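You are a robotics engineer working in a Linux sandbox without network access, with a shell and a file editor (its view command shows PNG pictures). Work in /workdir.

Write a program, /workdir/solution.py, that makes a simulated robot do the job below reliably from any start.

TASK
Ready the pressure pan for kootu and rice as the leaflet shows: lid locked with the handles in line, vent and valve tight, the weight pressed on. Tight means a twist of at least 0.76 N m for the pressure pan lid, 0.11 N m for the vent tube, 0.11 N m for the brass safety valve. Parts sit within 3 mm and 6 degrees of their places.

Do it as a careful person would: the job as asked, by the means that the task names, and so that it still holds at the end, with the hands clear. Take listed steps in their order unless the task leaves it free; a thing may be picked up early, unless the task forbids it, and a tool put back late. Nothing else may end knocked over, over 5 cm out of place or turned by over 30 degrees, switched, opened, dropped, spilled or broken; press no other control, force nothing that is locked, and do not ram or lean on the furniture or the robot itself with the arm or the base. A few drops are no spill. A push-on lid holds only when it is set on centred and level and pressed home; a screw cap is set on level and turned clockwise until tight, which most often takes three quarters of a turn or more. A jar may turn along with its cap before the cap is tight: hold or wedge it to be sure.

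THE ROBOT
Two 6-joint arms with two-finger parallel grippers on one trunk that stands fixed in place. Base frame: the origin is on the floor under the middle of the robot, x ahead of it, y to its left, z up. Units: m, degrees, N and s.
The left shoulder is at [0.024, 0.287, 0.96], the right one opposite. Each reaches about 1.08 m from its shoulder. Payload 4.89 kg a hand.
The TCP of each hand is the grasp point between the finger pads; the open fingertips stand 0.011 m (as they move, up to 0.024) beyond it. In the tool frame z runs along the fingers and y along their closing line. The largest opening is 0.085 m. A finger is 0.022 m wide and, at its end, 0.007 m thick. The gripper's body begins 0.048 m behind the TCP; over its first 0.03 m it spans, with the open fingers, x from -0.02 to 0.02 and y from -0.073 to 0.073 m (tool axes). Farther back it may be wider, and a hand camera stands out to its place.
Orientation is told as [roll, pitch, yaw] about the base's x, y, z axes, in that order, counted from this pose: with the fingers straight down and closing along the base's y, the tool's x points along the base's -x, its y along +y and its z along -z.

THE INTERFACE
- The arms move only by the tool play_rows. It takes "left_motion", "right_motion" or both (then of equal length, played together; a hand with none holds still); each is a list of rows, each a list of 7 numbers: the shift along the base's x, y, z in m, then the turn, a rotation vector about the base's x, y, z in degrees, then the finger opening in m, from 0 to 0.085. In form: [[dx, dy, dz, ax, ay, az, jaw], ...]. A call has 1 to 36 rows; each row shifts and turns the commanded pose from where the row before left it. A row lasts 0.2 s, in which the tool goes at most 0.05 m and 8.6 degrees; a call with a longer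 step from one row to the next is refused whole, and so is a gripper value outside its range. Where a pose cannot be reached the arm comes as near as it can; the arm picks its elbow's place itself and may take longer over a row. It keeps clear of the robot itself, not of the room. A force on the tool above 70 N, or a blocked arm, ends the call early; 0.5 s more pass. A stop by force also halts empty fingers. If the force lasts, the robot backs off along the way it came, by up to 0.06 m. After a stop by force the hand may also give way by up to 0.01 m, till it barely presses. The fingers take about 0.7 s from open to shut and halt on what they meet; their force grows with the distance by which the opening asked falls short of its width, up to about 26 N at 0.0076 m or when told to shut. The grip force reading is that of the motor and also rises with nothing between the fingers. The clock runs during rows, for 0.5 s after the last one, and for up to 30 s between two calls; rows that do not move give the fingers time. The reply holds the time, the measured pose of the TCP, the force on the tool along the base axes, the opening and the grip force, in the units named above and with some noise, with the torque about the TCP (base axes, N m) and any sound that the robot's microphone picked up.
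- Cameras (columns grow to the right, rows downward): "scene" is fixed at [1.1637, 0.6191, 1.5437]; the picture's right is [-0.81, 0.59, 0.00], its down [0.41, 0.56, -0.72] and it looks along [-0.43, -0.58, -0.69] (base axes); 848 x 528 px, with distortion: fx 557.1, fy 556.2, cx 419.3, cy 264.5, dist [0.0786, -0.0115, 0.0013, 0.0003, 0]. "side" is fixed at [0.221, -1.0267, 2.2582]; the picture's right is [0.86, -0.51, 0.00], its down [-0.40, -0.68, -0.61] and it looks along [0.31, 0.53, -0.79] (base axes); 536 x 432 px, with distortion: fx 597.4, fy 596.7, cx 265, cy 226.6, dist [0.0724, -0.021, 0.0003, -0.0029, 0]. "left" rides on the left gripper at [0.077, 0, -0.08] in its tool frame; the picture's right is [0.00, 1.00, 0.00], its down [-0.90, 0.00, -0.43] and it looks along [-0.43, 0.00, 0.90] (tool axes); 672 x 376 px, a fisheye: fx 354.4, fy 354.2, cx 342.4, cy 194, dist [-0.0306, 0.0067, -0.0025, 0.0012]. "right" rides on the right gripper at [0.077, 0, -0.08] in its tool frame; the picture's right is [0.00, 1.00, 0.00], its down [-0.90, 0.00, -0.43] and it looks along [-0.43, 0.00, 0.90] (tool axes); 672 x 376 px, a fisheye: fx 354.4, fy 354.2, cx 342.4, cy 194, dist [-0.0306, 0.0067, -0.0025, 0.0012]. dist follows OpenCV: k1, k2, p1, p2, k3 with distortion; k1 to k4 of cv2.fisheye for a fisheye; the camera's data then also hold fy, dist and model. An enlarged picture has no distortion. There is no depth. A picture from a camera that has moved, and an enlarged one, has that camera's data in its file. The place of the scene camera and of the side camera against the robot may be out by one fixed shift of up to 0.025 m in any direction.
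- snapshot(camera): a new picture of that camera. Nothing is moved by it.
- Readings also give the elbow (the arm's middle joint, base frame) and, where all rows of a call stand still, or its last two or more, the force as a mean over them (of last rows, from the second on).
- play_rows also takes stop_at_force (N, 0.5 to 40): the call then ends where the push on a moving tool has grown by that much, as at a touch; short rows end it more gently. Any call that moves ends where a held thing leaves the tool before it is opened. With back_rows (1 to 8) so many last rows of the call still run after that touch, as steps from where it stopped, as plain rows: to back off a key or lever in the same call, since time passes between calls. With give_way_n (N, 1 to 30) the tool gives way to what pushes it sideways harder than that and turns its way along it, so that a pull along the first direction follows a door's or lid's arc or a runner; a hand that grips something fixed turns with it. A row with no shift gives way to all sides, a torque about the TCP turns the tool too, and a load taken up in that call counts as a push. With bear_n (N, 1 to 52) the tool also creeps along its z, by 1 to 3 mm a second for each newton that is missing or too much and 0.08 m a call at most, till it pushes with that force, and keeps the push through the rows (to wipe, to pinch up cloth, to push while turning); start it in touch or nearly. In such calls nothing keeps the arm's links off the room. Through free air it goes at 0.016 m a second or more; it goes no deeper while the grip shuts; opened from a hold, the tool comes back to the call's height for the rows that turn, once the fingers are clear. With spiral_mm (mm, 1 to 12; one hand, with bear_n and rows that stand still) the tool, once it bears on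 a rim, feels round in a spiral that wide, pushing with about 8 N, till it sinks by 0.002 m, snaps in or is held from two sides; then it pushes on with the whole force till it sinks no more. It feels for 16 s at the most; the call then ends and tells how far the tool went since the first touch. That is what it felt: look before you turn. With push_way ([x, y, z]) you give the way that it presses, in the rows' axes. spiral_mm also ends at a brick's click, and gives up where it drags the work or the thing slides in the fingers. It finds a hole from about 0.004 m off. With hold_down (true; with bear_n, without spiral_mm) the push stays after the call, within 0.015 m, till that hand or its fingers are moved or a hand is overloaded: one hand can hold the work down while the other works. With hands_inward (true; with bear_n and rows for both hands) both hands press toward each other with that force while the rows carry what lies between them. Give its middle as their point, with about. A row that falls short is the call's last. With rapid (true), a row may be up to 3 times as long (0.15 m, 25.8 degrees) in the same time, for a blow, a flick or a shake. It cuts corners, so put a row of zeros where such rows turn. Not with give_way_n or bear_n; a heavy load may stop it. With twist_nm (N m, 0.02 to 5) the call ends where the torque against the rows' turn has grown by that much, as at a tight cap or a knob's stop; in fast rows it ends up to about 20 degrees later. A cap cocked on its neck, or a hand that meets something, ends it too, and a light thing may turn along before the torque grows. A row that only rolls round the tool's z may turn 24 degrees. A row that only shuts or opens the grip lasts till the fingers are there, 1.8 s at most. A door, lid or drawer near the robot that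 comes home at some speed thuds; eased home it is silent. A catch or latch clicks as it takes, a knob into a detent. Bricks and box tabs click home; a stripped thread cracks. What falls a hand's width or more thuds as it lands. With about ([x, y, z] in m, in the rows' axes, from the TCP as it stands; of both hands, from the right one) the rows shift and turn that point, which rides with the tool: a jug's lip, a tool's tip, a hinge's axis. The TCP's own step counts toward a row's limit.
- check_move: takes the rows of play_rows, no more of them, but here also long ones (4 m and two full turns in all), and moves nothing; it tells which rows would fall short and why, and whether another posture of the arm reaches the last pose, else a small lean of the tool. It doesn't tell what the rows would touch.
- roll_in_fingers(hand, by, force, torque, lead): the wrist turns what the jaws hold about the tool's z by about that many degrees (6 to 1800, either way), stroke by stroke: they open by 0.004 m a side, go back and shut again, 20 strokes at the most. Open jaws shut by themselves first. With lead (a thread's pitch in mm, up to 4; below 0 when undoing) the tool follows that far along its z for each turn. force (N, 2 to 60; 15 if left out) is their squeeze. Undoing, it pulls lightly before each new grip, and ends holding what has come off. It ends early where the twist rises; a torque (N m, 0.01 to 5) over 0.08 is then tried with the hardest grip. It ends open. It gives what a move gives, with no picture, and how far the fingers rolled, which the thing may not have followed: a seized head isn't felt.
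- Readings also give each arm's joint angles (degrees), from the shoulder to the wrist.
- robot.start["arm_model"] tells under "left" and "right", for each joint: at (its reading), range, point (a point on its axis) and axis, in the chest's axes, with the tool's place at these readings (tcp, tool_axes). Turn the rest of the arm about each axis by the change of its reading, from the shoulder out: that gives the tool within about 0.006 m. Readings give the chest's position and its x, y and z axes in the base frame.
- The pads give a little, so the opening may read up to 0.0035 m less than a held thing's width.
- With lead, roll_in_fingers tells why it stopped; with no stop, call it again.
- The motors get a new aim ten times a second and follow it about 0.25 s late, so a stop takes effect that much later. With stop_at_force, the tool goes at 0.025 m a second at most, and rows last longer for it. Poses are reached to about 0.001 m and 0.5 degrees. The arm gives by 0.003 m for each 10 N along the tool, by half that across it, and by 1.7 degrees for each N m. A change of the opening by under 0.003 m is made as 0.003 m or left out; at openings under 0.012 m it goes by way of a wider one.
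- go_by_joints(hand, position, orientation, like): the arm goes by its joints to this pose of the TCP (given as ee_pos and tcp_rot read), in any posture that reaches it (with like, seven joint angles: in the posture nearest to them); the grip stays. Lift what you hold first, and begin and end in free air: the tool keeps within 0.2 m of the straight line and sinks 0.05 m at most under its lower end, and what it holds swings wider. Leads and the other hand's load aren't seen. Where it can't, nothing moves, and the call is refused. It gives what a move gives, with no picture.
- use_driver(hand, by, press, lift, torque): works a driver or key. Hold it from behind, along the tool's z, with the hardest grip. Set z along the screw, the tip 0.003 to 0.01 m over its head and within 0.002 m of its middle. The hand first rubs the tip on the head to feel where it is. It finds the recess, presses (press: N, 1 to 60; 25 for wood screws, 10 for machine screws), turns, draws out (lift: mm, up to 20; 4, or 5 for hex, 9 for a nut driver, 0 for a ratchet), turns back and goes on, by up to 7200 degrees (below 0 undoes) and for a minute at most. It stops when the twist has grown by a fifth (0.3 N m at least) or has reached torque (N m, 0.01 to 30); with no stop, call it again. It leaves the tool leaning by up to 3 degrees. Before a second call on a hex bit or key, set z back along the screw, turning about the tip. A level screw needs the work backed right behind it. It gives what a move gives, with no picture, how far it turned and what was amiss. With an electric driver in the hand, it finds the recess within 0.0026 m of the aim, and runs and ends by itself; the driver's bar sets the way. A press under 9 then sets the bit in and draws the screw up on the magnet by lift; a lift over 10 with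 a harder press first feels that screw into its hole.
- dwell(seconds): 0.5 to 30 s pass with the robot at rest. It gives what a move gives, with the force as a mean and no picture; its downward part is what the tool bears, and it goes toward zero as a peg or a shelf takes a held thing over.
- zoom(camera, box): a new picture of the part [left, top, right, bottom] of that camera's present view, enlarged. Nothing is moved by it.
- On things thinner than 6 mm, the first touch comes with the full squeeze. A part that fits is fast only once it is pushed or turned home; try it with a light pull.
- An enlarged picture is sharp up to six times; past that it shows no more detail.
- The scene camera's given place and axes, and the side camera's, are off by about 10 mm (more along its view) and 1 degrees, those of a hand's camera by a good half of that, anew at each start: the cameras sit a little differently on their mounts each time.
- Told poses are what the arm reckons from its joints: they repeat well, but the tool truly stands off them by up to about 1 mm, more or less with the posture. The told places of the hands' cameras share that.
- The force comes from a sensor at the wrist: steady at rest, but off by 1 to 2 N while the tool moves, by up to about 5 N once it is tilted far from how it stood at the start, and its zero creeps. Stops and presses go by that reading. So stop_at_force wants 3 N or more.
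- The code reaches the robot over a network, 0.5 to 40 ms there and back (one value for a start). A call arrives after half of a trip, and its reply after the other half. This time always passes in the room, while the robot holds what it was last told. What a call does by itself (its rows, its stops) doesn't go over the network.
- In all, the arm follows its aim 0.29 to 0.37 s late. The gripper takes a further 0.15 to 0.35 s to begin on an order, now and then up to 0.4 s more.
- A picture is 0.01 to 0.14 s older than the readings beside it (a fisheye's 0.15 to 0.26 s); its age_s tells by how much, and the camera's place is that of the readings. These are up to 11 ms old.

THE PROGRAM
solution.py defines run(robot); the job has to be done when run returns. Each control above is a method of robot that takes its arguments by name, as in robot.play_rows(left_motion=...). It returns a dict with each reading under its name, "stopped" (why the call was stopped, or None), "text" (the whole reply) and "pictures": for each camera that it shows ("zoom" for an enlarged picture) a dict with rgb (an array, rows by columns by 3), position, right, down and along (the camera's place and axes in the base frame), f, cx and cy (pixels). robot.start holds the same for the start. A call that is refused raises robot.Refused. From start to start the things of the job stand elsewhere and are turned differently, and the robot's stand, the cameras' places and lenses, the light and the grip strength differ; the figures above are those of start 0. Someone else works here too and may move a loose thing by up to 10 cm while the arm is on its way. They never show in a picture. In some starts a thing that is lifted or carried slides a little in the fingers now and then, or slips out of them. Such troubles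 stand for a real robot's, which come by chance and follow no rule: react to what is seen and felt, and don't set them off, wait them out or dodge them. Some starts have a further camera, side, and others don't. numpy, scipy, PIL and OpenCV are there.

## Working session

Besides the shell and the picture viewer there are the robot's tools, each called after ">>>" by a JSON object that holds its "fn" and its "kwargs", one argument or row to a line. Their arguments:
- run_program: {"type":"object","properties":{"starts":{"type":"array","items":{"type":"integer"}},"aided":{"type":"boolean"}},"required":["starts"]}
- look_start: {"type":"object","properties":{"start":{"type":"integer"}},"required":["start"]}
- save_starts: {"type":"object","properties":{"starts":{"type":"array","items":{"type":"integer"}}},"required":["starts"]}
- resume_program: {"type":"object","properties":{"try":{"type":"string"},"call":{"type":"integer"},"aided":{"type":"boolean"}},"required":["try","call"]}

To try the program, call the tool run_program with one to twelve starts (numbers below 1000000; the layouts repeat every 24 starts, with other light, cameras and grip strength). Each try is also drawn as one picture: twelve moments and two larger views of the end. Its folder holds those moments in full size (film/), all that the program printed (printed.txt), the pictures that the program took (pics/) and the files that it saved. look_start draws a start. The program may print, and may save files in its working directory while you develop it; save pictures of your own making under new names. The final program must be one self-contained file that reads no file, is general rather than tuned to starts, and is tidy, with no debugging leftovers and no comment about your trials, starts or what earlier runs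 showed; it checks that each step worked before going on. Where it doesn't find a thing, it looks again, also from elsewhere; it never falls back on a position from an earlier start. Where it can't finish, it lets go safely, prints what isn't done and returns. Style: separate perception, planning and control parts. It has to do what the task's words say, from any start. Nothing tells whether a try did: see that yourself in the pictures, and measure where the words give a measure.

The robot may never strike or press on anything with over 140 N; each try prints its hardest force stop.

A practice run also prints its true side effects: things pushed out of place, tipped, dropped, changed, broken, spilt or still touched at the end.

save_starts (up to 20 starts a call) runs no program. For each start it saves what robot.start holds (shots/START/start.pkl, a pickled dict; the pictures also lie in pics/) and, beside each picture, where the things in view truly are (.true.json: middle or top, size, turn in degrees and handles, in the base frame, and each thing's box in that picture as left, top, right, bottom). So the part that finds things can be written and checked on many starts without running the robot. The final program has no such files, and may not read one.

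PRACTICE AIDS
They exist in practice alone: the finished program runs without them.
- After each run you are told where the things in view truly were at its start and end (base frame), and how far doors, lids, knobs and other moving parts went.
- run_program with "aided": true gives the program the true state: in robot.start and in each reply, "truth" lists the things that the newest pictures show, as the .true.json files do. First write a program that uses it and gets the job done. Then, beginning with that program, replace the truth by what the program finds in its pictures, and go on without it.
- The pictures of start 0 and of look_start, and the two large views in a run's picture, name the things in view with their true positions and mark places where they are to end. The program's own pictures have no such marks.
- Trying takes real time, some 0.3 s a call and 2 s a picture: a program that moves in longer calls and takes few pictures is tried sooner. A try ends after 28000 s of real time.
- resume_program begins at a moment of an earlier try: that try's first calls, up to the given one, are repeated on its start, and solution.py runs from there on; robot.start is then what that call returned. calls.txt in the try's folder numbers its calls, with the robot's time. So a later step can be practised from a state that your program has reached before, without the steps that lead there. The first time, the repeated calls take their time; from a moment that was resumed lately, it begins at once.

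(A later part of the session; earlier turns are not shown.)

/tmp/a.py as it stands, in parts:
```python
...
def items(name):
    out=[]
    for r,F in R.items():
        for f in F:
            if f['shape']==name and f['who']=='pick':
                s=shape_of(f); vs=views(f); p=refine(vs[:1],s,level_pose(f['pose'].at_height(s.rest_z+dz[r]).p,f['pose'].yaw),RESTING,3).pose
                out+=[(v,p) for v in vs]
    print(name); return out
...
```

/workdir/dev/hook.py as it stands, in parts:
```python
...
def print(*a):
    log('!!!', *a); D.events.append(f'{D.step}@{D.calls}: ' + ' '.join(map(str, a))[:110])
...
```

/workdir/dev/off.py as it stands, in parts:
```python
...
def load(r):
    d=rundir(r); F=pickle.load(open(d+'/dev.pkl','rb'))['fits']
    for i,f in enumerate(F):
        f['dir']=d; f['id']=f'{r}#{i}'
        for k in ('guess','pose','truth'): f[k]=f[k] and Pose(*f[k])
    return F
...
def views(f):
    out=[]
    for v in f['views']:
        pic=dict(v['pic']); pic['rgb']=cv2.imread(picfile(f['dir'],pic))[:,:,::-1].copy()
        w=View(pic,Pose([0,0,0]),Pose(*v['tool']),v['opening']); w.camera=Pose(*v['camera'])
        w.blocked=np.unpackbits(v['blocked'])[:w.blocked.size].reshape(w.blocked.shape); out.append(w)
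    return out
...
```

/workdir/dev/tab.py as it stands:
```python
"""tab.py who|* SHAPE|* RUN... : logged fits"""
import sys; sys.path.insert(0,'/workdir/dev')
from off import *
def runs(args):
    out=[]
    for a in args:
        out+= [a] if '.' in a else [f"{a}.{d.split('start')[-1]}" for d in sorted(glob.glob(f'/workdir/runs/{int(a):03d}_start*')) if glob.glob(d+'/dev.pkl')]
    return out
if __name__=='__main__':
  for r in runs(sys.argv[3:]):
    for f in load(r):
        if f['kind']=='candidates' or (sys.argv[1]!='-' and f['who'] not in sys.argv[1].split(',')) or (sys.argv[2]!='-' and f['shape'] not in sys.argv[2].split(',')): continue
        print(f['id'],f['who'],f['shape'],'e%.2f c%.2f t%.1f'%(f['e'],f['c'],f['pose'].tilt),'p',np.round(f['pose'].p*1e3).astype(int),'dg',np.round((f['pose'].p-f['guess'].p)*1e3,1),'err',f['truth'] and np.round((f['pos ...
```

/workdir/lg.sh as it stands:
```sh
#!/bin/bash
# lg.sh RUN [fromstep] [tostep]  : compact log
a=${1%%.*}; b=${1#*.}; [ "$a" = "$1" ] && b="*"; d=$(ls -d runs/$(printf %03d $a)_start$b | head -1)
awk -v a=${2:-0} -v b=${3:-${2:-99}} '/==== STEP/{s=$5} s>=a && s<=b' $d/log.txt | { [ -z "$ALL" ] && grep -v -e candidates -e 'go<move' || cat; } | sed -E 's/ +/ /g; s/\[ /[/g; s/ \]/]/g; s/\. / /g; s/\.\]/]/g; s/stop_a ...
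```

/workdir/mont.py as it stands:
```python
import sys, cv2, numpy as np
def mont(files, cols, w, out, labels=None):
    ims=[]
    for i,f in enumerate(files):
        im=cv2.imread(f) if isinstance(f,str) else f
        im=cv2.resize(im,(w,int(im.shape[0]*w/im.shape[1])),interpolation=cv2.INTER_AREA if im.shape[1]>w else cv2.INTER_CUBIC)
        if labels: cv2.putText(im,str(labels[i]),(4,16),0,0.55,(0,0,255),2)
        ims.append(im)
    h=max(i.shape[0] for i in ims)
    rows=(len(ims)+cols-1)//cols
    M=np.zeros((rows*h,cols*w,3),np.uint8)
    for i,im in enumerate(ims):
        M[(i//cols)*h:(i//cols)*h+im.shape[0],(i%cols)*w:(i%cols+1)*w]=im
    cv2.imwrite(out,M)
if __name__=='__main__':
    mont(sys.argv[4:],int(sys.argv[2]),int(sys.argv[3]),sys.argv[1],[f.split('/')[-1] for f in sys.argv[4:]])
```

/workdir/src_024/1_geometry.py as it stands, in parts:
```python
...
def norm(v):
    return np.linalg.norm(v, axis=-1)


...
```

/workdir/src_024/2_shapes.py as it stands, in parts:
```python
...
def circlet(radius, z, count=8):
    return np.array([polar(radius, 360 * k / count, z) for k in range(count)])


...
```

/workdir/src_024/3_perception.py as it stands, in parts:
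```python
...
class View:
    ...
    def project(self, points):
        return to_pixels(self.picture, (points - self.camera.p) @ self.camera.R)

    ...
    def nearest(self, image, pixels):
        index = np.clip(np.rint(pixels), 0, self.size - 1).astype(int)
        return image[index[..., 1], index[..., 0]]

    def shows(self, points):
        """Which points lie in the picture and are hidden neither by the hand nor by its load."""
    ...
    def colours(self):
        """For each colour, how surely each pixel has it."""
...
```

```bash
cd /workdir && ALL=1 ./lg.sh 24.70 5 5 | head -50 | cut -c1-300; ./lg.sh 24.70 14 14 | cut -c1-260 | head -30
```

```text
[112 255s] ==== STEP 5 the cover on the cabbage pan
[113 261s] R go<move [853.8 0.7 874.9] [0.1 -0.2 0] w85.3 F [0.2 -0.3 -0.6] 
[114 261s] #64 resting_pose COVER 037_zoom [878.9 10.4 739.9] y-0.0 t0.0 e0.15 c0.64 dg [1.3 -3.7 -4.1] err [-56.1 483.4 -4.1] -0.0 1.0s
[115 265s] R go<move [804.2 7.3 1020.1] [0 0 0] w85.3 F [-0.3 0.1 -0.6] 
[116 265s] #65 candidates COVER 038_right [1099.7 -55.8 745.6] y-0.0 t0.1 e0.36 c0.75 dg [0 0 0] err [164.7 417.2 1.6] 0.0 0.6s
[116 265s] #66 candidates COVER 038_right [878.8 -25 747.1] y0.0 t0.0 e0.24 c0.92 dg [0 0 0] err [-56.2 448 3.1] 0.0 0.6s
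[117 268s] R go<move [910 -123 870.3] [0 0.2 0] w85.3 F [0.2 0.1 -0.5] 
[118 268s] #67 resting_pose COVER 039_zoom [1085.4 -50.6 752.6] y0.1 t15.0 e0.38 c0.73 dg [-14.3 5.2 8.6] err [150.4 422.4 8.6] 0.0 0.5s
[119 271s] R go<move [982.7 -87.8 847.4] [6 -13.9 -0.7] w36.0 F [-0.3 0.1 -0.2] {right hand out of reach, approached as f: row 6 (row 6: joint 3 at its end (1 is at the shoulder); short by 0.013 m and 0.0 degrees)} 
[120 272s] R go<move [983.5 -87.2 846] [6 -14 -0.7] w36.0 F [-0.6 0.1 -0.7] {right hand out of reach, approached as f: row 1 (row 1: joint 3 at its end (1 is at the shoulder); short by 0.016 m and 0.0 degrees)} 
[120 272s] !!! Trouble: the right hand did not get there (out of reach).
[121 274s] R go<rise [909.8 -113.9 886.5] [6 -14 -0.7] w36.0 F [-0.6 -0.1 -1.1] 
[122 276s] R go<move [907 -115.1 870.4] [0.3 -0.2 0] w85.3 F [0.1 0.1 -0.8] 
[123 276s] #68 resting_pose COVER 040_zoom [1082.5 -51.3 752.8] y0.3 t10.1 e0.38 c0.73 dg [-1.3 0 8.8] err [147.5 421.7 8.8] 0.0 1.3s
[124 279s] R go<move [961.3 -96.4 854.3] [6 -8.2 -0.4] w36.0 F [-0.5 0 -0.5] {right hand out of reach, approached as f: row 6 (row 6: joint 3 at its end (1 is at the shoulder); short by 0.038 m and 0.0 degrees)} 
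[125 280s] R go<move [961.9 -96 853.4] [6 -8.3 -0.4] w36.0 F [-0.2 -0.1 -1.3] {right hand out of reach, approached as f: row 1 (row 1: joint 3 at its end (1 is at the shoulder); short by 0.02 m and 0.0 degrees)} 
[125 280s] !!! Trouble: the right hand did not get there (out of reach).
[126 282s] R go<rise [909.7 -115.2 894] [6 -8.2 -0.4] w36.0 F [-0.3 0.1 -0.6] 
[127 284s] R go<move [906.8 -114.7 870.1] [0 -0.1 0] w85.3 F [0.1 0.1 -0.5] 
[128 284s] #69 resting_pose COVER 041_zoom [1088.2 -50.7 750.1] y0.4 t9.2 e0.39 c0.90 dg [6.7 1.3 6.1] err [153.2 422.3 6.1] 0.0 0.6s
[129 287s] R go<move [958.8 -99.1 854.8] [6 -7.4 -0.4] w36.9 F [-0.4 -0.5 -0.6] {right hand out of reach, approached as f: row 5 (row 5: joint 3 at its end (1 is at the shoulder); short by 0.007 m and 0.0 degrees)} 
[130 288s] R go<move [959.3 -98.8 854.6] [6.1 -7.4 -0.4] w36.9 F [-0.4 -0.6 -1.1] {right hand out of reach, approached as f: row 1 (row 1: joint 3 at its end (1 is at the shoulder); short by 0.016 m and 0.0 degrees)} 
[130 288s] !!! Trouble: the right hand did not get there (out of reach).
[131 290s] R go<rise [909.4 -116.6 894.7] [6.1 -7.4 -0.4] w36.9 F [-0.8 -0.1 -1.3] 
[132 292s] R go<move [907.9 -116.1 870.8] [0.2 -0.2 -0.1] w85.3 F [-0.1 0.4 -0.7] 
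[133 292s] #70 resting_pose COVER 042_zoom [1083.7 -51.2 751.6] y0.0 t6.4 e0.34 c0.90 dg [-3.7 0.2 7.6] err [148.7 421.8 7.6] 0.0 0.6s
[134 295s] R go<move [860.9 -114.6 1019.7] [-0.2 0.1 -0.1] w85.3 F [0 -0 -0.9] 
[135 295s] #71 candidates COVER 043_right [934.5 -472.5 746] y0.0 t0.1 e0.98 c0.91 dg [0 0 0] err [-0.5 0.5 2] -0.0 0.6s
[135 295s] #72 candidates COVER 043_right [1097.3 -45 745] y-0.0 t0.0 e0.25 c0.82 dg [0 0 0] err [162.3 428 1] -0.0 0.6s
[136 300s] R go<move [934.7 -472.5 871] [-0.3 0.1 -0.1] w85.3 F [-0.1 0.5 -0.7] 
[137 300s] #73 resting_pose COVER 044_zoom [936.4 -472.6 744.5] y0.0 t0.1 e0.99 c0.92 dg [1.9 -0.1 0.5] err [1.4 0.4 0.5] -0.0 0.5s
[138 302s] R go<move [936.5 -472.6 809.7] [0 -0.3 -0.1] w36.0 F [0.1 0.8 -0.9] 
[139 302s] #74 refine COVER 045_right [936.3 -472.6 744.8] y-0.0 t0.1 e0.98 c0.92 dg [-0.1 0 0.3] err [1.3 0.4 0.8] 0.0 0.1s
[139 302s] #75 locate COVER 045_right [936.2 -472.6 745] y-0.0 t0.2 e0.96 c0.92 dg [-0 -0 0.2] err [1.2 0.4 1] 0.0 0.1s
[140 305s] R lower_to<grasp {sf: 4.0} [936.3 -472.6 780.5] [0 -0.3 -0.1] w36.0 F [0.3 0.9 0.1] 
[141 306s] R shut<grasp [936.3 -472.6 780.6] [0 -0.3 -0.1] w18.0 F [0 0.9 0.2] => COVER[935 -473 744] y-87 t0
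[142 308s] R go<rise [936.6 -472.4 805.2] [0 -0.3 -0.1] w18.0 F [-0.4 0.7 -2] => COVER[935 -473 769] y-87 t0
[143 314s] R go<move [776.4 -21.7 905.7] [0.3 -0.1 -1.1] w18.0 F [0.3 0.4 -1.5] => COVER[775 -22 869] y-88 t0
[144 314s] #76 held_pose COVER 046_right [776 -21.2 870.4] y-1.0 t0.4 e0.86 c0.91 dg [-0.2 0.3 0.5] err [1 0.8 1.4] -0.0 0.2s
[144 314s] #77 locate PAN 046_right [775.5 -21.3 740.9] y178.7 t0.1 e0.77 c0.47 dg [-0.1 -0 0.9] err [0.9 0.9 0.9] -0.3 0.2s
[145 315s] R go<set_down [776.6 -20.1 905.7] [-0.1 -0.4 -1.6] w18.0 F [-0.3 -0.1 -1.1] => COVER[776 -21 869] y-89 t0
[146 318s] R lower_to<set_down {sf: 5.0} [776.5 -21.4 874.3] [-0.1 -0.4 -1.6] w18.0 F [0.2 0.4 -1.3] => COVER[776 -22 837] y-89 t0
[147 320s] R lower_to<set_down {sf: 4.0} [777 -20 866.6] [0 -0.4 -1.6] w18.0 F [-0.2 -0.1 0.3] {stopped: touch} => COVER[776 -21 830] y-89 t0
[148 322s] R open<leave [777 -20 866.5] [0 -0.4 -1.6] w29.6 F [-0.2 0.1 -0.2] 
[149 324s] R go<back_out_of_pan [777.1 -20 890.1] [0 -0.4 -1.6] w29.6 F [0.1 0.5 -1.1] 
[150 325s] R go<back_out_of_pan [776.3 -20.3 899.4] [-0.3 0.1 -1.6] w29.6 F [-0.1 0 -0.9] 
[151 327s] R go<move [758.3 -21.6 1019.8] [0.3 -0.1 0] w85.3 F [0.1 0.4 -0.8] 
[152 327s] #78 resting_pose PAN 047_zoom [775.4 -21.5 740.6] y178.7 t0.0 e0.83 c0.86 dg [-0.2 -0.3 0.6] err [0.8 0.6 0.6] -0.3 1.1s
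[152 327s] #79 refine PAN 047_zoom [775.3 -21.5 740.8] y178.7 t0.0 e0.80 c0.86 dg [-0.1 -0 0.2] err [0.7 0.6 0.8] -0.3 0.1s
[153 332s] R go<move [758.4 -66.2 1001.9] [0.1 18.1 -109.9] w85.3 F [-0.1 -0.1 -1] 
[313 792s] ==== STEP 14 the weight pressed on
[315 797s] #148 resting_pose WEIGHT 089_zoom [735.6 135.4 743.9] y-60.0 t0.0 e0.79 c0.95 dg [5.6 -9.1 -0.1] err [-0.4 0.4 -0.1] -0.0 0.3s
[317 800s] #149 refine WEIGHT 090_zoom [735.5 135.3 744.7] y-75.0 t0.3 e0.77 c0.95 dg [-0 -0.1 0.8] err [-0.5 0.3 0.7] -0.0 0.1s
[317 800s] #150 locate WEIGHT 090_zoom [735.5 135 744.2] y-75.0 t0.3 e0.74 c0.95 dg [-0 -0.3 -0.5] err [-0.5 -0 0.2] 0.0 0.1s
[318 802s] L lower_to<grasp {sf: 4.0} [735.1 135.1 796.8] [0.2 0.2 -74.8] w38.4 F [1.1 0.6 0.2] => RICE[773 -22 752] y-84 t0
[319 804s] L shut<grasp [735.1 135.1 796.8] [0.1 0.2 -75.3] w21.2 F [0.8 0.6 0.2] => WEIGHT[735 135 744] y-90 t0
[320 805s] L go<rise [735 135.2 821.6] [0.2 0.2 -75.3] w0.0 F [0.4 0.5 -0.7] {stopped: stopped in row 5 (left hand): the held thing left the tool; the commanded pose is now the measured one} => WEIGHT[735 136 744] y-90 t0
[320 805s] !!! Trouble: the weight slipped out of the fingers.
[321 807s] L open<recover [735 135.2 821.6] [0.2 0.2 -75.3] w12.8 F [0.4 0.5 -0.7] 
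[322 809s] L go<rise [734.9 135.2 861.4] [0.2 0.2 -75.3] w12.8 F [0.4 0.2 -0.7] 
[324 811s] #151 resting_pose WEIGHT 091_zoom [733.7 136 743.9] y-75.0 t0.1 e0.87 c0.95 dg [-1.4 0.5 -0.1] err [-1.3 0 -0.1] 0.0 0.3s
[326 814s] #152 refine WEIGHT 092_zoom [733.8 135.9 744.9] y-75.0 t0.4 e0.55 c0.95 dg [0.1 -0.1 1] err [-1.2 -0.1 0.9] -0.0 0.1s
[326 814s] #153 locate WEIGHT 092_zoom [734.6 135.6 744.1] y-75.0 t0.4 e0.75 c0.95 dg [0.9 -0.3 -0.7] err [-0.4 -0.4 0.1] -0.0 0.1s
[327 816s] L lower_to<grasp {sf: 4.0} [733.7 136.1 796.8] [0.3 -0.2 -75] w38.0 F [1 0.3 0.1] => RICE[773 -23 752] y-84 t0 VENT[773 -23 885] y-37 t0 VALVE[822 -24 884] y-95 t0
[328 818s] L shut<grasp [733.7 136.2 796.4] [0.3 -0.2 -75] w21.2 F [0.8 0.4 0.2] => BLACK_WASHER[822 -24 882] y-83 t0 VENT[772 -23 885] y-37 t0 WEIGHT[734 136 744] y-90 t1
[329 820s] L go<rise [733.3 135.9 821.5] [0.3 -0.2 -75] w21.2 F [0.8 0.6 -1.1] => WEIGHT[734 136 769] y-90 t1
[331 826s] #154 held_pose WEIGHT 093_zoom [774.9 -21.7 945.2] y54.8 t0.1 e0.61 c0.81 dg [0.5 0.1 0] err [-0.1 -0.7 0.2] -0.0 0.5s
[332 828s] L go<slip_over [773.5 -22.7 982.1] [0.1 -0.2 55.3] w21.2 F [0.8 0.3 -0.4] => COVER[774 -22 830] y-89 t0 WEIGHT[774 -22 930] y40 t1
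[333 830s] L settle<slip_over [772.7 -23.3 982.4] [0.1 -0.2 55.3] w21.2 F [1 0.3 -1] => LID[772.5 -23.3 845] y178 t0 WEIGHT[773 -23 930] y40 t1
[334 831s] L settle<slip_over [773.4 -22.8 982.1] [0.1 -0.2 55.3] w21.2 F [0.8 0.5 -0.6] => CABBAGE[773 -22 791] y-88 t0 BLACK_WASHER[822 -25 882] y-83 t0 VALVE[822 -25 884] y-95 t0 WEIGHT[774 -22 930] y40 t1
[335 833s] L lower_to<slip_over {sf: 3} [773.2 -23 975.5] [0.2 -0.1 55.3] w21.2 F [0.5 -0.1 -1.1] {stopped: touch} => CABBAGE[774 -22 791] y-88 t0 LID[772.5 -24.3 845] y178 t0 WEIGHT[773 -23 923] y40 t1
[336 835s] L open<leave [773.9 -22.7 976.2] [0.2 -0.1 55.3] w36.0 F [0.7 0.1 -0.7] => PAN[772.6 -24.3 740] y178 t0 CABBAGE[773 -22 791] y-88 t0 WEIGHT[772 -23 907] y40 t0
[338 838s] L open<put_weight [773.1 -23.1 995.7] [0.1 -0.2 54.8] w0.0 F [0.6 0.3 0.1] 
[339 843s] L lower_to<touch_down {sf: 3} [773.1 -23.1 976.4] [0.1 -0.2 54.8] w0.0 F [0.5 0.5 0.9] {stopped: touch} => TRIVET[773 -24 745] y-2 t0 VENT[772 -24 885] y-37 t0
[340 845s] L put_weight<attempt {bear_n: 10} [773.1 -23.4 975.1] [-0.1 -0.1 54.8] w0.0 F [-1.1 0.9 8.2] {heard: snap} => COVER[773 -22 830] y-89 t0 WEIGHT[772 -24 905] y40 t0
[341 847s] L go<rise [773.3 -23.2 999.2] [0.1 -0.2 54.8] w0.0 F [0.3 0.3 -0.7] => VENT[772 -23 885] y-37 t0 WEIGHT[772 -23 905] y40 t0
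[342 848s] L go<rise [773.3 -23.2 1005.4] [0.1 -0.2 54.8] w0.0 F [0.7 0.5 -0.4] => TRIVET[773 -23 745] y-2 t0
```

```bash
cd /workdir && python3 dev/off.py 2 700 24.69:45,48 24.70:67,65
```

```text
(no output)
```

View /workdir/tmp/a.png

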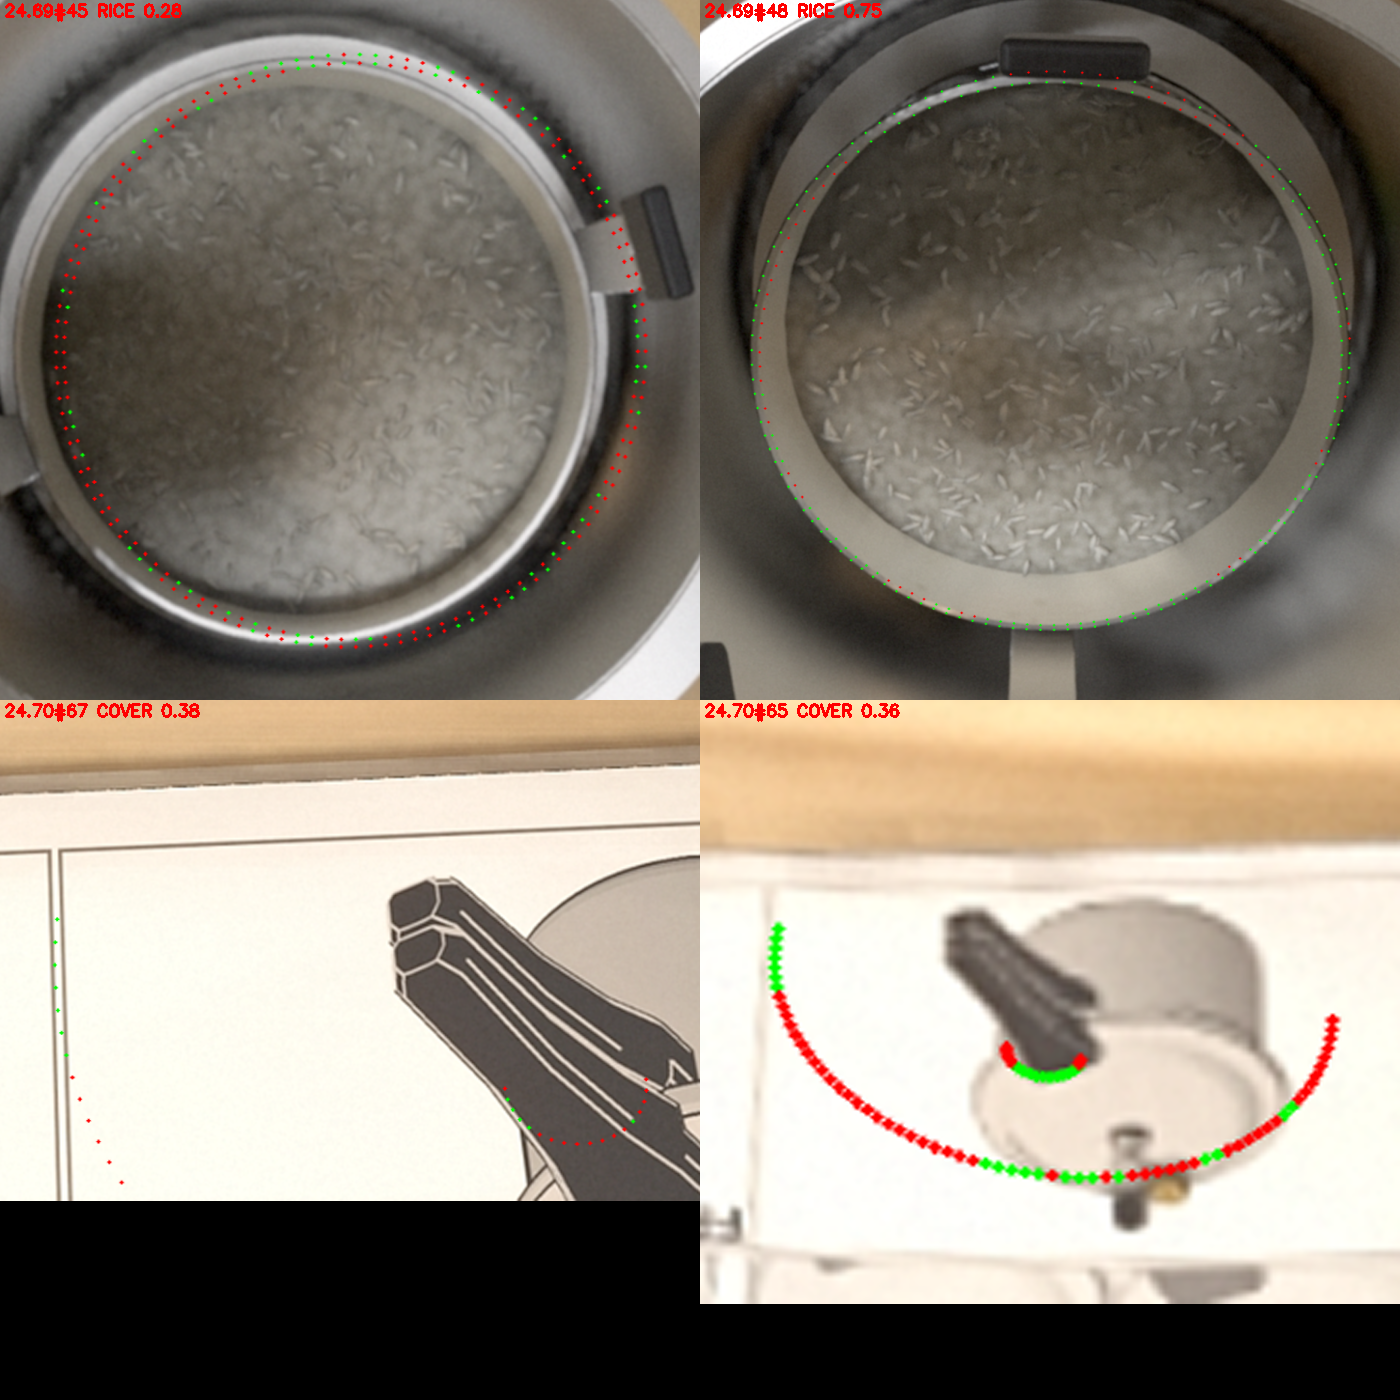

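```bash
cd /workdir && cat dev/margins.py; cat dev/refit.py; ls runs | sed 's/_start/./' | tr '\n' ' '; nproc; df -h . | tail -1
```

```text
import sys; sys.path.insert(0,'dev')
from tab import *
import collections
res=collections.defaultdict(list)
for r in runs(sys.argv[1:]):
    for f in load(r):
        if f['truth'] and norm((f['pose'].p-f['truth'].p)[:2])>.03: continue
        if not f['truth'] and f['e']<.3: continue
        res[(f['who'],f['kind'],f['shape'])].append((f['e'],f['c'],f['id']))
for k,v in sorted(res.items()):
    if k[0]=='<genexpr>': continue
    e=sorted(v); c=sorted(v,key=lambda x:x[1])
    print(*k,len(v),'e',' '.join('%.2f'%x[0] for x in e[:3]),e[0][2],'med %.2f'%e[len(e)//2][0],'| c',' '.join('%.2f'%x[1] for x in c[:3]),c[0][2])
"""refit.py RUN... : redo logged fits with the present code"""
import sys; sys.path.insert(0,'/workdir/dev')
from off import *
import os
only=os.environ.get('S','').split(',') if os.environ.get('S') else None
for r in sys.argv[1:]:
    for f in load(r):
        if f['kind'] not in('locate','refine') or f['who']=='get_ready' or (only and f['shape'] not in only): continue
        s=shape_of(f); vs=views(f)
        g=(locate(vs[0],s,f['guess'],*f['args']) if f['kind']=='locate' else refine(vs,s,f['guess'],*f['args']))
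        print(f['id'],f['who'],f['shape'],'e %.2f>%.2f c%.2f t%.1f'%(f['e'],g.edges,g.colours,g.pose.tilt),np.round((g.pose.p-(f['truth'].p if f['truth'] else 0))*1e3,1))
003.2 004.5 005.5 006.5 007.5 008.5 009.5 010.5 011.4 012.4 013.4 014.4 015.12 015.23 015.4 016.0 016.1 016.12 016.23 016.3 016.6 017.1 017.10 017.11 017.13 017.14 017.15 017.6 017.7 017.8 017.9 018.1 018.13 018.16 018.17 019.1 020.1 020.17 020.23 020.25 020.41 020.6 021.18 021.19 021.20 021.21 022.18 023.18 024.48 024.50 024.51 024.52 024.53 024.60 024.65 024.66 024.67 024.68 024.69 024.70 2
/dev/vda        252G  4.3G   77G   6% /
```

```bash
cd /workdir && cat > dev/st.py <<'E'
from tab import *
from collections import defaultdict
T=defaultdict(list);Fa=defaultdict(list)
for r in runs(sys.argv[1:]):
    for f in load(r):
        if f['who']!='find' or not f['truth']: continue
        d=norm((f['pose'].p-f['truth'].p)[:2])
        (T if d<(0.004 if f['kind']=='resting_pose' else 0.025) else Fa)[f['shape'],f['kind']].append((f['e'],f['c'],f['id'],d))
for k in sorted(T):
    print(k,len(T[k]),'low e',[(round(e,2),i) for e,c,i,d in sorted(T[k])[:3]],'low c',[(round(c,2),i) for e,c,i,d in sorted(T[k],key=lambda x:x[1])[:3]])
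    print('      false',len(Fa[k]),[(round(e,2),round(c,2),i,round(d*1e3)) for e,c,i,d in sorted(Fa[k])[::-1][:4]])
E
python3 dev/st.py 19 20 21 22 23 24 | sed 's/np.float64//g'
```

```text
('BLACK_WASHER', 'resting_pose') 15 low e [((0.91), '20.23#128'), ((0.93), '24.52#124'), ((0.93), '24.48#135')] low c [((0.95), '20.1#135'), ((0.95), '20.23#128'), ((0.95), '20.25#124')]
      false 0 []
('CABBAGE', 'resting_pose') 19 low e [((0.82), '24.53#45'), ((0.83), '24.67#45'), ((0.86), '20.1#45')] low c [((0.49), '24.70#55'), ((0.65), '24.67#45'), ((0.68), '20.1#45')]
      false 0 []
('COVER', 'resting_pose') 26 low e [((0.86), '21.19#69'), ((0.95), '24.67#54'), ((0.97), '21.20#63')] low c [((0.92), '20.1#69'), ((0.92), '20.1#75'), ((0.92), '20.23#54')]
      false 22 [((0.6), (0.82), '21.21#69', 6), ((0.39), (0.9), '24.70#69', 449), ((0.38), (0.73), '24.70#67', 448), ((0.38), (0.73), '24.70#68', 447)]
('LID', 'resting_pose') 42 low e [((0.61), '24.60#110'), ((0.62), '24.68#91'), ((0.62), '24.68#96')] low c [((0.91), '20.1#107'), ((0.91), '20.23#100'), ((0.91), '20.25#96')]
      false 0 []
('PAN', 'resting_pose') 266 low e [((0.53), '21.19#20'), ((0.59), '21.21#122'), ((0.6), '21.21#99')] low c [((0.06), '24.68#17'), ((0.15), '21.19#20'), ((0.18), '24.60#20')]
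      false 0 []
('RED_WASHER', 'locate') 19 low e [((0.99), '20.1#96'), ((0.99), '20.23#89'), ((0.99), '20.25#85')] low c [((0.95), '20.1#96'), ((0.95), '20.23#89'), ((0.95), '20.25#85')]
      false 0 []
('RED_WASHER', 'resting_pose') 20 low e [((0.96), '22.18#19'), ((0.97), '24.53#99'), ((0.99), '20.1#118')] low c [((0.95), '20.1#118'), ((0.95), '20.23#111'), ((0.95), '20.25#107')]
      false 0 []
('RICE', 'resting_pose') 26 low e [((0.73), '20.41#42'), ((0.75), '24.69#48'), ((0.8), '21.19#47')] low c [((0.06), '20.41#42'), ((0.09), '20.17#42'), ((0.19), '24.69#48')]
      false 188 [((0.42), (0.93), '24.70#41', 5), ((0.36), (0.43), '20.17#113', 368), ((0.36), (0.35), '20.17#78', 372), ((0.33), (0.91), '24.69#164', 388)]
('TRIVET', 'locate') 24 low e [((0.14), '24.60#10'), ((0.16), '21.19#10'), ((0.96), '24.60#13')] low c [((0.35), '21.19#10'), ((0.37), '24.60#10'), ((0.89), '20.6#10')]
      false 0 []
('TRIVET', 'resting_pose') 26 low e [((0.73), '21.19#34'), ((0.96), '24.53#23'), ((0.97), '24.52#25')] low c [((0.35), '21.19#34'), ((0.61), '24.52#25'), ((0.69), '24.51#29')]
      false 2 [((0.97), (0.89), '21.20#28', 4), ((0.06), (0.6), '21.21#34', 62)]
('VALVE', 'resting_pose') 15 low e [((0.76), '20.1#140'), ((0.77), '24.52#129'), ((0.77), '20.6#119')] low c [((0.73), '24.52#129'), ((0.75), '24.51#131'), ((0.77), '20.1#140')]
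      false 0 []
('VENT', 'resting_pose') 15 low e [((0.95), '24.70#123'), ((0.97), '20.23#116'), ((0.97), '24.67#104')] low c [((0.77), '20.23#116'), ((0.8), '24.48#123'), ((0.8), '24.52#112')]
      false 0 []
('WEIGHT', 'resting_pose') 16 low e [((0.63), '20.25#137'), ((0.63), '24.48#148'), ((0.63), '24.52#137')] low c [((0.95), '20.23#141'), ((0.95), '20.1#148'), ((0.95), '20.25#137')]
      false 0 []
```

```bash
cd /workdir && python3 dev/off.py 4 420 24.68:17 21.19:20,34 24.60:20,10 24.70:41,55 21.21:69; ./lg.sh 24.68 1 1 | head -8 | cut -c1-200;  ./lg.sh 24.70 3 3 | head -8 | cut -c1-200; ALL=1 ./lg.sh 24.60 0 0 | grep -e '#[0-9]' -e '!!!' | sed -n '1,15p' | cut -c1-200
```

```text
[17 41s] ==== STEP 1 the pan drawn within reach
[19 46s] #17 resting_pose PAN 009_zoom [873.2 43.2 740.3] y-1.6 t0.1 e0.81 c0.06 dg [5.7 1.9 0.3] err [-0.3 0.4 0.3] 179.4 0.8s
[23 53s] #20 resting_pose PAN 011_zoom [873.3 43.2 740.5] y178.4 t0.1 e0.81 c0.86 dg [0.8 0.3 0.5] err [-0.3 0.3 0.5] -0.6 0.5s
[23 53s] #21 refine PAN 011_zoom [873.3 43.2 740.6] y178.4 t0.1 e0.82 c0.86 dg [-0 0 0.1] err [-0.3 0.4 0.6] -0.6 0.0s
[27 61s] #22 resting_pose PAN 013_zoom [873.4 44.1 740.5] y-179.4 t0.1 e0.64 c0.79 dg [-0.1 0.9 0.5] err [-0.2 1.3 0.5] 1.6 0.5s
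[27 61s] #23 refine PAN 013_zoom [873.5 44.1 740.6] y-179.5 t0.1 e0.64 c0.79 dg [0.1 0 0.1] err [-0.1 1.3 0.6] 1.5 0.0s
[30 69s] R lower_to<hold_pan {sf: 6} [645.2 42.1 835.7] [0.1 -70.1 0.3] w60.4 F [1.8 1.5 4] 
[31 71s] R shut<hold_pan [645 42.3 835.7] [0.1 -70.1 0.3] w31.6 F [1.6 1.9 4.1] => PAN[873.6 43 740] y-180 t0
[55 132s] ==== STEP 3 the rice pan on the trivet
[57 138s] #36 resting_pose RICE 021_zoom [763.3 -481.7 744.6] y0.0 t0.0 e0.90 c0.93 dg [0.9 4.2 0.6] err [0.3 0.3 0.6] -0.0 0.2s
[59 141s] #37 refine RICE 022_right [763.5 -481.9 744.4] y-0.0 t0.1 e0.85 c0.93 dg [0.1 -0.1 -0.2] err [0.5 0.1 0.4] -0.0 0.1s
[59 141s] #38 locate RICE 022_right [763.4 -481.8 744.2] y-0.0 t0.0 e0.84 c0.93 dg [-0.1 0 -0.2] err [0.4 0.2 0.2] 0.0 0.1s
[60 144s] R lower_to<grasp {sf: 4.0} [763.2 -545.9 799.5] [-0.3 -0.2 0.4] w21.6 F [0.3 0.3 0] 
[61 145s] R shut<grasp [763.3 -545.9 799.1] [-0.2 -0.2 0.3] w3.6 F [0.4 0.3 -0.5] => RICE[762 -482 744] y-87 t0
[62 147s] R go<rise [762.8 -546.3 824.1] [0 -0.1 0.4] w3.6 F [-0.5 -0.1 -3.9] => RICE[761 -483 768] y-86 t1
[63 149s] !!! Trouble: the rice pan slipped out of the fingers.
[3 4s] #0 candidates TRIVET 001_right [709.7 -129.9 737.3] y90.3 t0.1 e0.93 c0.93 dg [0 0 0] err [2.7 3.1 -6.7] 0.3 4.8s
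[3 4s] #1 candidates TRIVET 001_right [706.2 123 744] y-35.6 t0.0 e0.11 c0.49 dg [0 0 0] err [-0.8 256 0] 54.4 4.8s
[3 4s] #2 candidates RICE 001_right [699.6 -325.2 741.3] y-0.0 t0.0 e0.66 c0.93 dg [0 0 0] err [1.6 5.8 -2.7] -0.0 1.7s
[3 4s] #3 candidates RICE 001_right [703.8 -145.1 743.2] y-0.0 t0.0 e0.39 c0.91 dg [0 0 0] err [5.8 185.9 -0.8] 0.0 1.7s
[3 4s] #4 candidates CABBAGE 001_right [877.8 -147.4 740.4] y-0.0 t0.1 e0.71 c0.74 dg [0 0 0] err [-2.2 2.6 -3.6] 0.0 1.9s
[3 4s] #5 candidates CABBAGE 001_right [865.6 -123.5 743.6] y0.0 t0.0 e0.25 c0.76 dg [0 0 0] err [-14.4 26.5 -0.4] -0.0 1.9s
[3 4s] #6 candidates COVER 001_right [874.1 -325.5 732.8] y0.0 t0.1 e0.97 c0.92 dg [0 0 0] err [3.1 4.5 -11.2] -0.0 1.1s
[3 4s] #7 candidates COVER 001_right [979.3 113 744.2] y0.0 t0.0 e0.08 c0.90 dg [0 0 0] err [108.3 443 0.2] -0.0 1.1s
[3 4s] #8 candidates PAN 001_right [871.8 104.9 738.7] y-2.4 t0.0 e0.77 c0.48 dg [0 0 0] err [-0.8 -4 -1.3] 178.6 5.3s
[3 4s] #9 candidates PAN 001_right [906.9 102.2 739.1] y-171.8 t0.1 e0.26 c0.48 dg [0 0 0] err [34.3 -6.6 -0.9] 9.2 5.3s
[5 16s] #10 locate TRIVET 002_zoom [705.4 -145.2 757.8] y-87.8 t0.1 e0.14 c0.37 dg [-4.3 -15.2 13.8] err [-14.6 14.8 13.8] 1.2 7.2s
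[7 23s] #11 candidates TRIVET 003_right [722.3 -159.4 741.6] y90.9 t0.0 e0.89 c0.93 dg [0 0 0] err [2.3 0.6 -2.4] -0.1 7.7s
[7 23s] #12 candidates TRIVET 003_right [699.9 -174.8 744.6] y-66.4 t0.0 e0.20 c0.40 dg [0 0 0] err [-20.1 -14.8 0.6] 22.6 7.7s
[9 30s] #13 locate TRIVET 004_zoom [723.3 -165.9 735.1] y-89.0 t0.8 e0.96 c0.89 dg [0.9 -6.5 -8.9] err [3.3 -5.9 -8.9] 0.0 9.2s
[11 37s] #14 locate TRIVET 005_zoom [726 -157.9 735.1] y-88.9 t0.8 e0.93 c0.92 dg [2.7 8 0] err [6 2.1 -8.9] 0.1 1.1s
```

View /workdir/tmp/a.png

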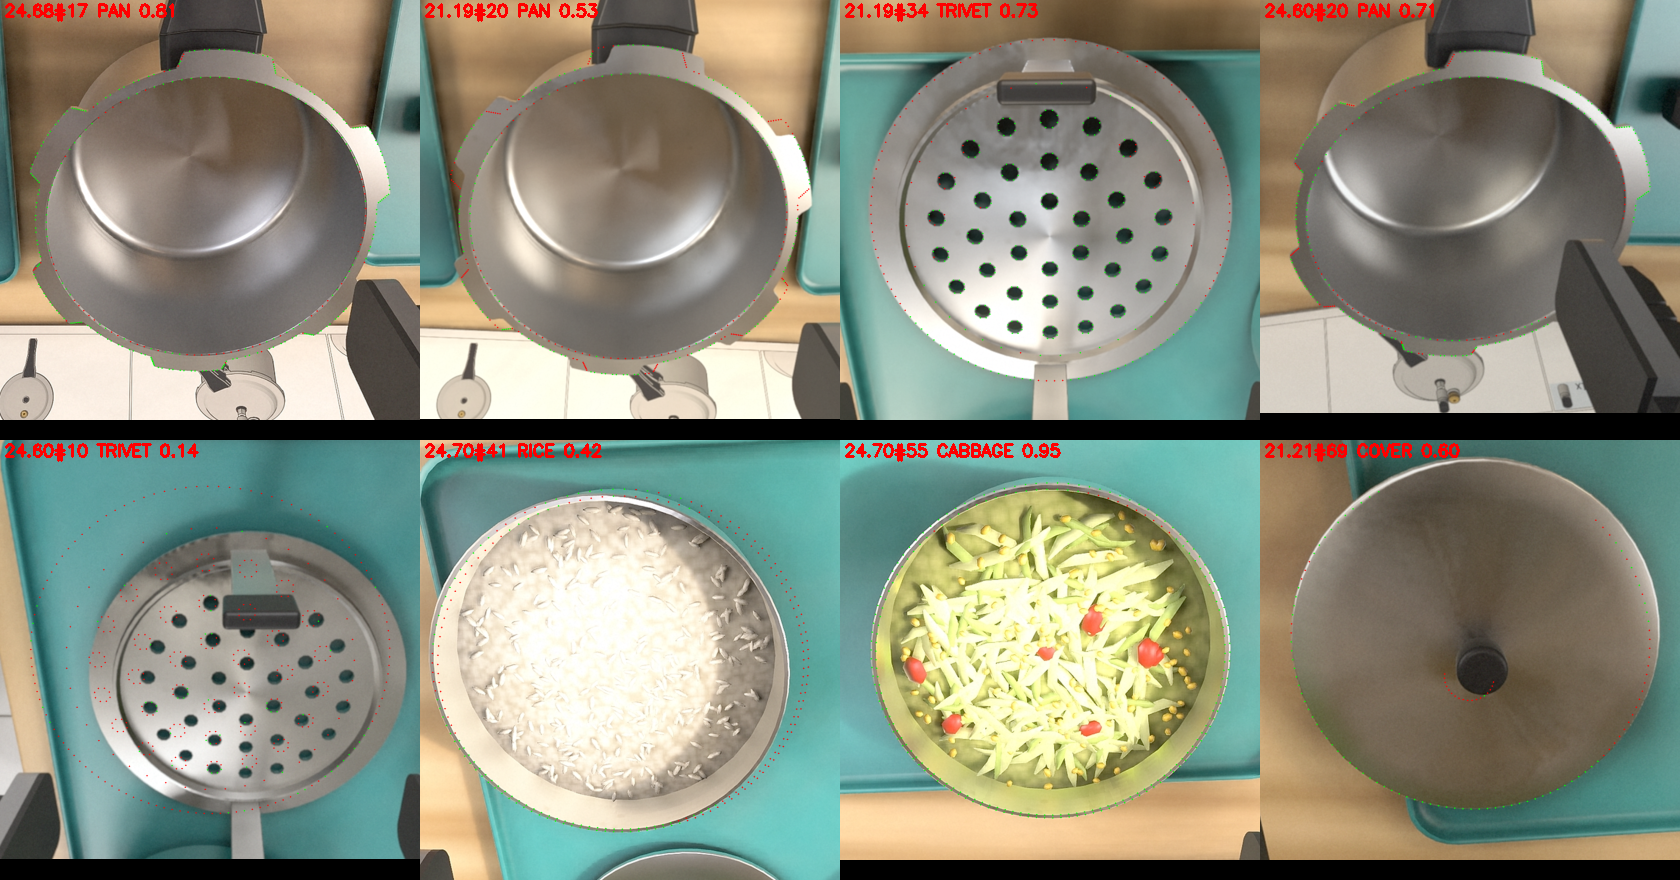

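```bash
cd /workdir && ./lg.sh 24.70 3 3 | sed -n 8,30p | cut -c1-220; cat > dev/st2.py <<'E'
from tab import *
from collections import defaultdict
food=np.vstack([circlet(r,0.031,n) for r,n in ((.02,6),(.034,10),(.046,14))])
R=defaultdict(list)
for r in runs(sys.argv[1:]):
    seen=set()
    for f in load(r):
        if f['shape'] not in('RICE','CABBAGE','COVER') or not f['truth'] or norm((f['pose'].p-f['truth'].p)[:2])>0.008 or f['e']<.5: continue
        if f['who'] not in ('find','survey','look_into_pan'): continue
        try: v=views(f)[-1]
        except Exception as e: continue
        rgb=cv2.GaussianBlur(v.picture['rgb'].astype(np.float32),(0,0),1.0)
        pts=food if f['shape']!='COVER' else food*[1,1,0.3]
        P=f['pose']@pts; ok=v.shows(P)
        if ok.sum()<8: continue
        px=v.project(P[ok]); c=v.nearest(rgb,px); rr,g,b=c.T
        red,yel=(rr-g)/(rr+g+12),(g-b)/(g+b+12)
        mid=f['pose']@circlet(.004,.023 if f['shape']=='COVER' else .027,5)
        m=v.nearest(rgb,v.project(mid)).max(-1).mean()
        R[f['shape'],f['who']=='look_into_pan'].append((v.nearest(v.colours['green'],px).mean(),np.median(yel),np.percentile(yel,75),np.median(red),np.percentile(yel-2*red,75),m,m/np.median(c.max(-1)),f['id']))
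for k,v in sorted(R.items()):
    print(k,len(v))
    for i,n in enumerate(['green','yel50','yel75','red50','gr75','mid','midrel']):
        s=sorted(v,key=lambda x:x[i]); print('   ',n,' '.join('%.3f'%x[i] for x in s[:3]),s[0][-1],'| %.3f |'%s[len(s)//2][i],' '.join('%.3f'%x[i] for x in s[-3:]),s[-1][-1])
E
python3 dev/st2.py 16 17 19 20 21 24
```

```text
[63 149s] !!! Trouble: the rice pan slipped out of the fingers.
[64 150s] R open<recover [763 -542 954.5] [-0.2 -0.2 0.1] w12.8 F [-0 -0.5 -0.4] 
[65 152s] R go<rise [762.8 -542.1 994.4] [-0.2 -0.3 0.1] w12.8 F [-0.3 -0.8 -0.5] 
[67 156s] #39 resting_pose PAN 023_zoom [775.6 -21.4 740.8] y178.7 t0.1 e0.86 c0.86 dg [0.1 -0.1 0.8] err [1 0.7 0.8] -0.3 0.7s
[67 156s] #40 refine PAN 023_zoom [775.5 -21.4 741.1] y178.7 t0.0 e0.85 c0.86 dg [-0.1 0 0.2] err [1 0.8 1.1] -0.3 0.0s
[69 161s] #41 resting_pose RICE 024_zoom [759.7 -500.8 751.9] y0.0 t7.9 e0.42 c0.93 dg [-3.5 -22.9 7.9] err [-4.3 2.2 7.9] -0.0 1.3s
[71 164s] #42 refine RICE 025_right [760.3 -501.4 750.8] y-0.1 t8.4 e0.33 c0.93 dg [0.5 -0.7 -1.1] err [-3.7 1.6 6.8] -0.0 0.1s
[71 164s] #43 locate RICE 025_right [760.8 -504 750.3] y-0.2 t9.4 e0.36 c0.93 dg [0.5 -2.5 -0.5] err [-3.2 -1 6.3] 0.0 0.1s
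[71 164s] !!! Trouble: the rice pan is no longer where it was seen.
[72 167s] R go<rise [763.5 -558.1 884] [-6.9 3.7 -0.2] w22.0 F [-0.1 0.2 -1.1] 
[74 171s] #44 resting_pose PAN 026_zoom [775.3 -21.3 740.5] y178.7 t0.0 e0.86 c0.86 dg [-0.6 0.1 0.5] err [0.7 0.9 0.5] -0.3 0.5s
[74 171s] #45 refine PAN 026_zoom [775.2 -21.3 740.7] y178.7 t0.0 e0.86 c0.86 dg [-0.1 0 0.2] err [0.6 0.9 0.7] -0.3 0.0s
[76 176s] #46 resting_pose RICE 027_zoom [765.4 -503 744.2] y-0.0 t0.1 e0.89 c0.93 dg [2.8 -7.6 0.2] err [1.4 -0 0.2] 0.0 0.3s
[78 179s] #47 refine RICE 028_right [765.3 -503 744.3] y-0.0 t0.2 e0.83 c0.93 dg [-0.1 0.1 0.1] err [1.3 0 0.3] -0.0 0.1s
[78 179s] #48 locate RICE 028_right [764.9 -503.1 744.2] y-0.0 t0.2 e0.85 c0.93 dg [-0.4 -0.1 -0.1] err [0.9 -0.1 0.2] -0.0 0.1s
[79 181s] R lower_to<grasp {sf: 4.0} [765.6 -568.4 799.2] [0.1 -0.1 0.4] w21.6 F [-0.3 0.3 0] 
[80 183s] R shut<grasp [765.7 -568.5 799.2] [0 -0.1 0.3] w3.6 F [-0.2 0.5 -0] => RICE[764 -504 744] y-85 t0
[81 185s] R go<rise [765.6 -568.6 824] [-0.3 -0.1 0.4] w3.6 F [-0.2 0 -3.8] => RICE[764 -505 767] y-85 t1
[83 191s] #49 held_pose RICE 029_right [775.5 -21.1 869.2] y-1.3 t1.3 e0.72 c0.93 dg [0.1 -1 -1.5] err [1.5 0.9 0.2] -0.0 0.2s
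[83 191s] #50 locate PAN 029_right [775.5 -21.3 740.4] y178.7 t0.1 e0.92 c0.47 dg [-0 0 0.4] err [0.9 0.9 0.4] -0.3 0.2s
[84 193s] R go<lower_into_pan [776.2 -77.6 945.8] [-11.3 0.4 -1.1] w2.7 F [-0.5 -0.2 -3.8] => RICE[775 -23 876] y-82 t13
[85 198s] R lower_to<lower_into_pan {sf: 5} [774.2 -77.1 842.7] [-11.3 0.4 -1.1] w2.7 F [0 0 -3.6] => RICE[773 -23 772] y-82 t13
[86 201s] R lower_to<lower_into_pan {sf: 3} [774.9 -77.5 833.9] [-11.2 0.4 -1.1] w2.7 F [-0.3 -0.4 -2.6] => RICE[774 -23 764] y-82 t12
('CABBAGE', False) 67
    green 0.668 0.810 0.811 24.70#55 | 0.911 | 0.966 0.967 0.967 21.20#4
    yel50 0.203 0.203 0.207 17.1#4 | 0.247 | 0.303 0.305 0.311 16.0#44
    yel75 0.223 0.224 0.224 20.23#4 | 0.304 | 0.350 0.359 0.378 16.0#44
    red50 -0.051 -0.033 -0.033 20.41#4 | -0.012 | 0.007 0.007 0.009 21.20#54
    gr75 0.250 0.258 0.258 24.68#4 | 0.312 | 0.368 0.371 0.373 24.60#60
    mid 136.612 146.752 158.123 24.48#49 | 198.038 | 244.956 246.574 250.118 17.15#4
    midrel 0.992 1.020 1.023 24.70#55 | 1.108 | 1.324 1.327 1.333 24.50#45
('CABBAGE', True) 36
    green 0.574 0.761 0.770 24.70#62 | 0.840 | 0.916 0.920 0.926 24.51#58
    yel50 0.209 0.224 0.231 16.23#41 | 0.252 | 0.286 0.300 0.304 24.51#58
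    yel75 0.246 0.261 0.282 16.23#41 | 0.317 | 0.335 0.340 0.347 16.0#50
    red50 -0.029 -0.026 -0.025 16.23#41 | -0.006 | 0.005 0.006 0.006 21.20#61
    gr75 0.262 0.269 0.276 24.68#55 | 0.311 | 0.350 0.352 0.364 17.15#45
    mid 115.202 131.225 139.741 21.20#61 | 167.563 | 237.034 242.543 243.845 24.70#62
    midrel 0.969 0.973 0.989 17.11#56 | 1.080 | 1.155 1.181 1.237 16.1#58
('COVER', False) 79
    green 0.000 0.000 0.000 16.0#62 | 0.000 | 0.414 0.509 0.568 17.11#17
    yel50 -0.001 0.005 0.015 20.23#58 | 0.101 | 0.158 0.161 0.163 24.51#64
    yel75 0.020 0.024 0.029 20.23#58 | 0.122 | 0.187 0.187 0.187 24.51#6
    red50 -0.040 -0.040 -0.038 20.41#6 | 0.051 | 0.092 0.093 0.100 21.20#68
    gr75 -0.079 -0.072 -0.068 20.1#75 | -0.011 | 0.252 0.259 0.270 17.11#17
    mid 16.106 17.838 18.292 24.48#67 | 36.543 | 57.139 57.311 67.463 24.70#71
    midrel 0.229 0.233 0.235 24.52#56 | 0.347 | 0.511 0.528 0.585 24.50#6
('COVER', True) 45
    green 0.000 0.000 0.000 16.0#68 | 0.000 | 0.000 0.000 0.000 17.15#53
    yel50 -0.006 -0.005 -0.001 24.48#80 | 0.017 | 0.060 0.063 0.086 16.0#68
    yel75 0.006 0.008 0.009 17.10#50 | 0.040 | 0.091 0.094 0.116 16.0#68
    red50 0.002 0.003 0.008 20.23#75 | 0.024 | 0.045 0.055 0.071 16.0#68
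    gr75 -0.066 -0.062 -0.055 16.1#76 | -0.022 | 0.004 0.005 0.007 17.11#64
    mid 17.650 20.173 20.824 21.20#75 | 33.109 | 49.937 52.771 54.969 24.70#80
    midrel 0.142 0.144 0.144 24.52#63 | 0.237 | 0.313 0.317 0.341 21.19#81
('RICE', False) 104
    green 0.000 0.000 0.000 16.0#2 | 0.000 | 0.002 0.002 0.020 24.51#38
    yel50 0.009 0.009 0.010 20.41#164 | 0.048 | 0.097 0.098 0.099 24.51#38
    yel75 0.011 0.012 0.013 20.41#59 | 0.052 | 0.104 0.112 0.112 21.20#41
    red50 -0.011 -0.010 -0.010 20.41#59 | 0.024 | 0.056 0.056 0.059 21.20#41
    gr75 -0.052 -0.051 -0.051 16.1#31 | 0.006 | 0.040 0.042 0.047 17.15#3
    mid 74.113 74.722 81.473 20.17#42 | 208.132 | 254.635 254.668 254.680 24.60#2
    midrel 0.998 1.000 1.000 24.70#36 | 1.094 | 1.249 1.273 1.290 17.15#29
('RICE', True) 59
    green 0.000 0.000 0.000 16.1#37 | 0.000 | 0.003 0.005 0.011 17.15#37
    yel50 0.030 0.034 0.034 16.1#37 | 0.068 | 0.097 0.097 0.097 24.51#45
    yel75 0.036 0.045 0.048 16.1#37 | 0.077 | 0.113 0.119 0.122 21.20#48
    red50 0.009 0.014 0.020 20.41#39 | 0.045 | 0.055 0.057 0.059 24.66#39
    gr75 -0.050 -0.050 -0.047 17.1#40 | -0.007 | 0.016 0.020 0.022 20.41#39
    mid 60.607 66.525 72.198 20.41#39 | 114.922 | 170.487 172.550 206.746 16.0#43
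    midrel 0.791 0.834 0.853 21.20#48 | 1.015 | 1.127 1.144 1.144 16.3#47
```

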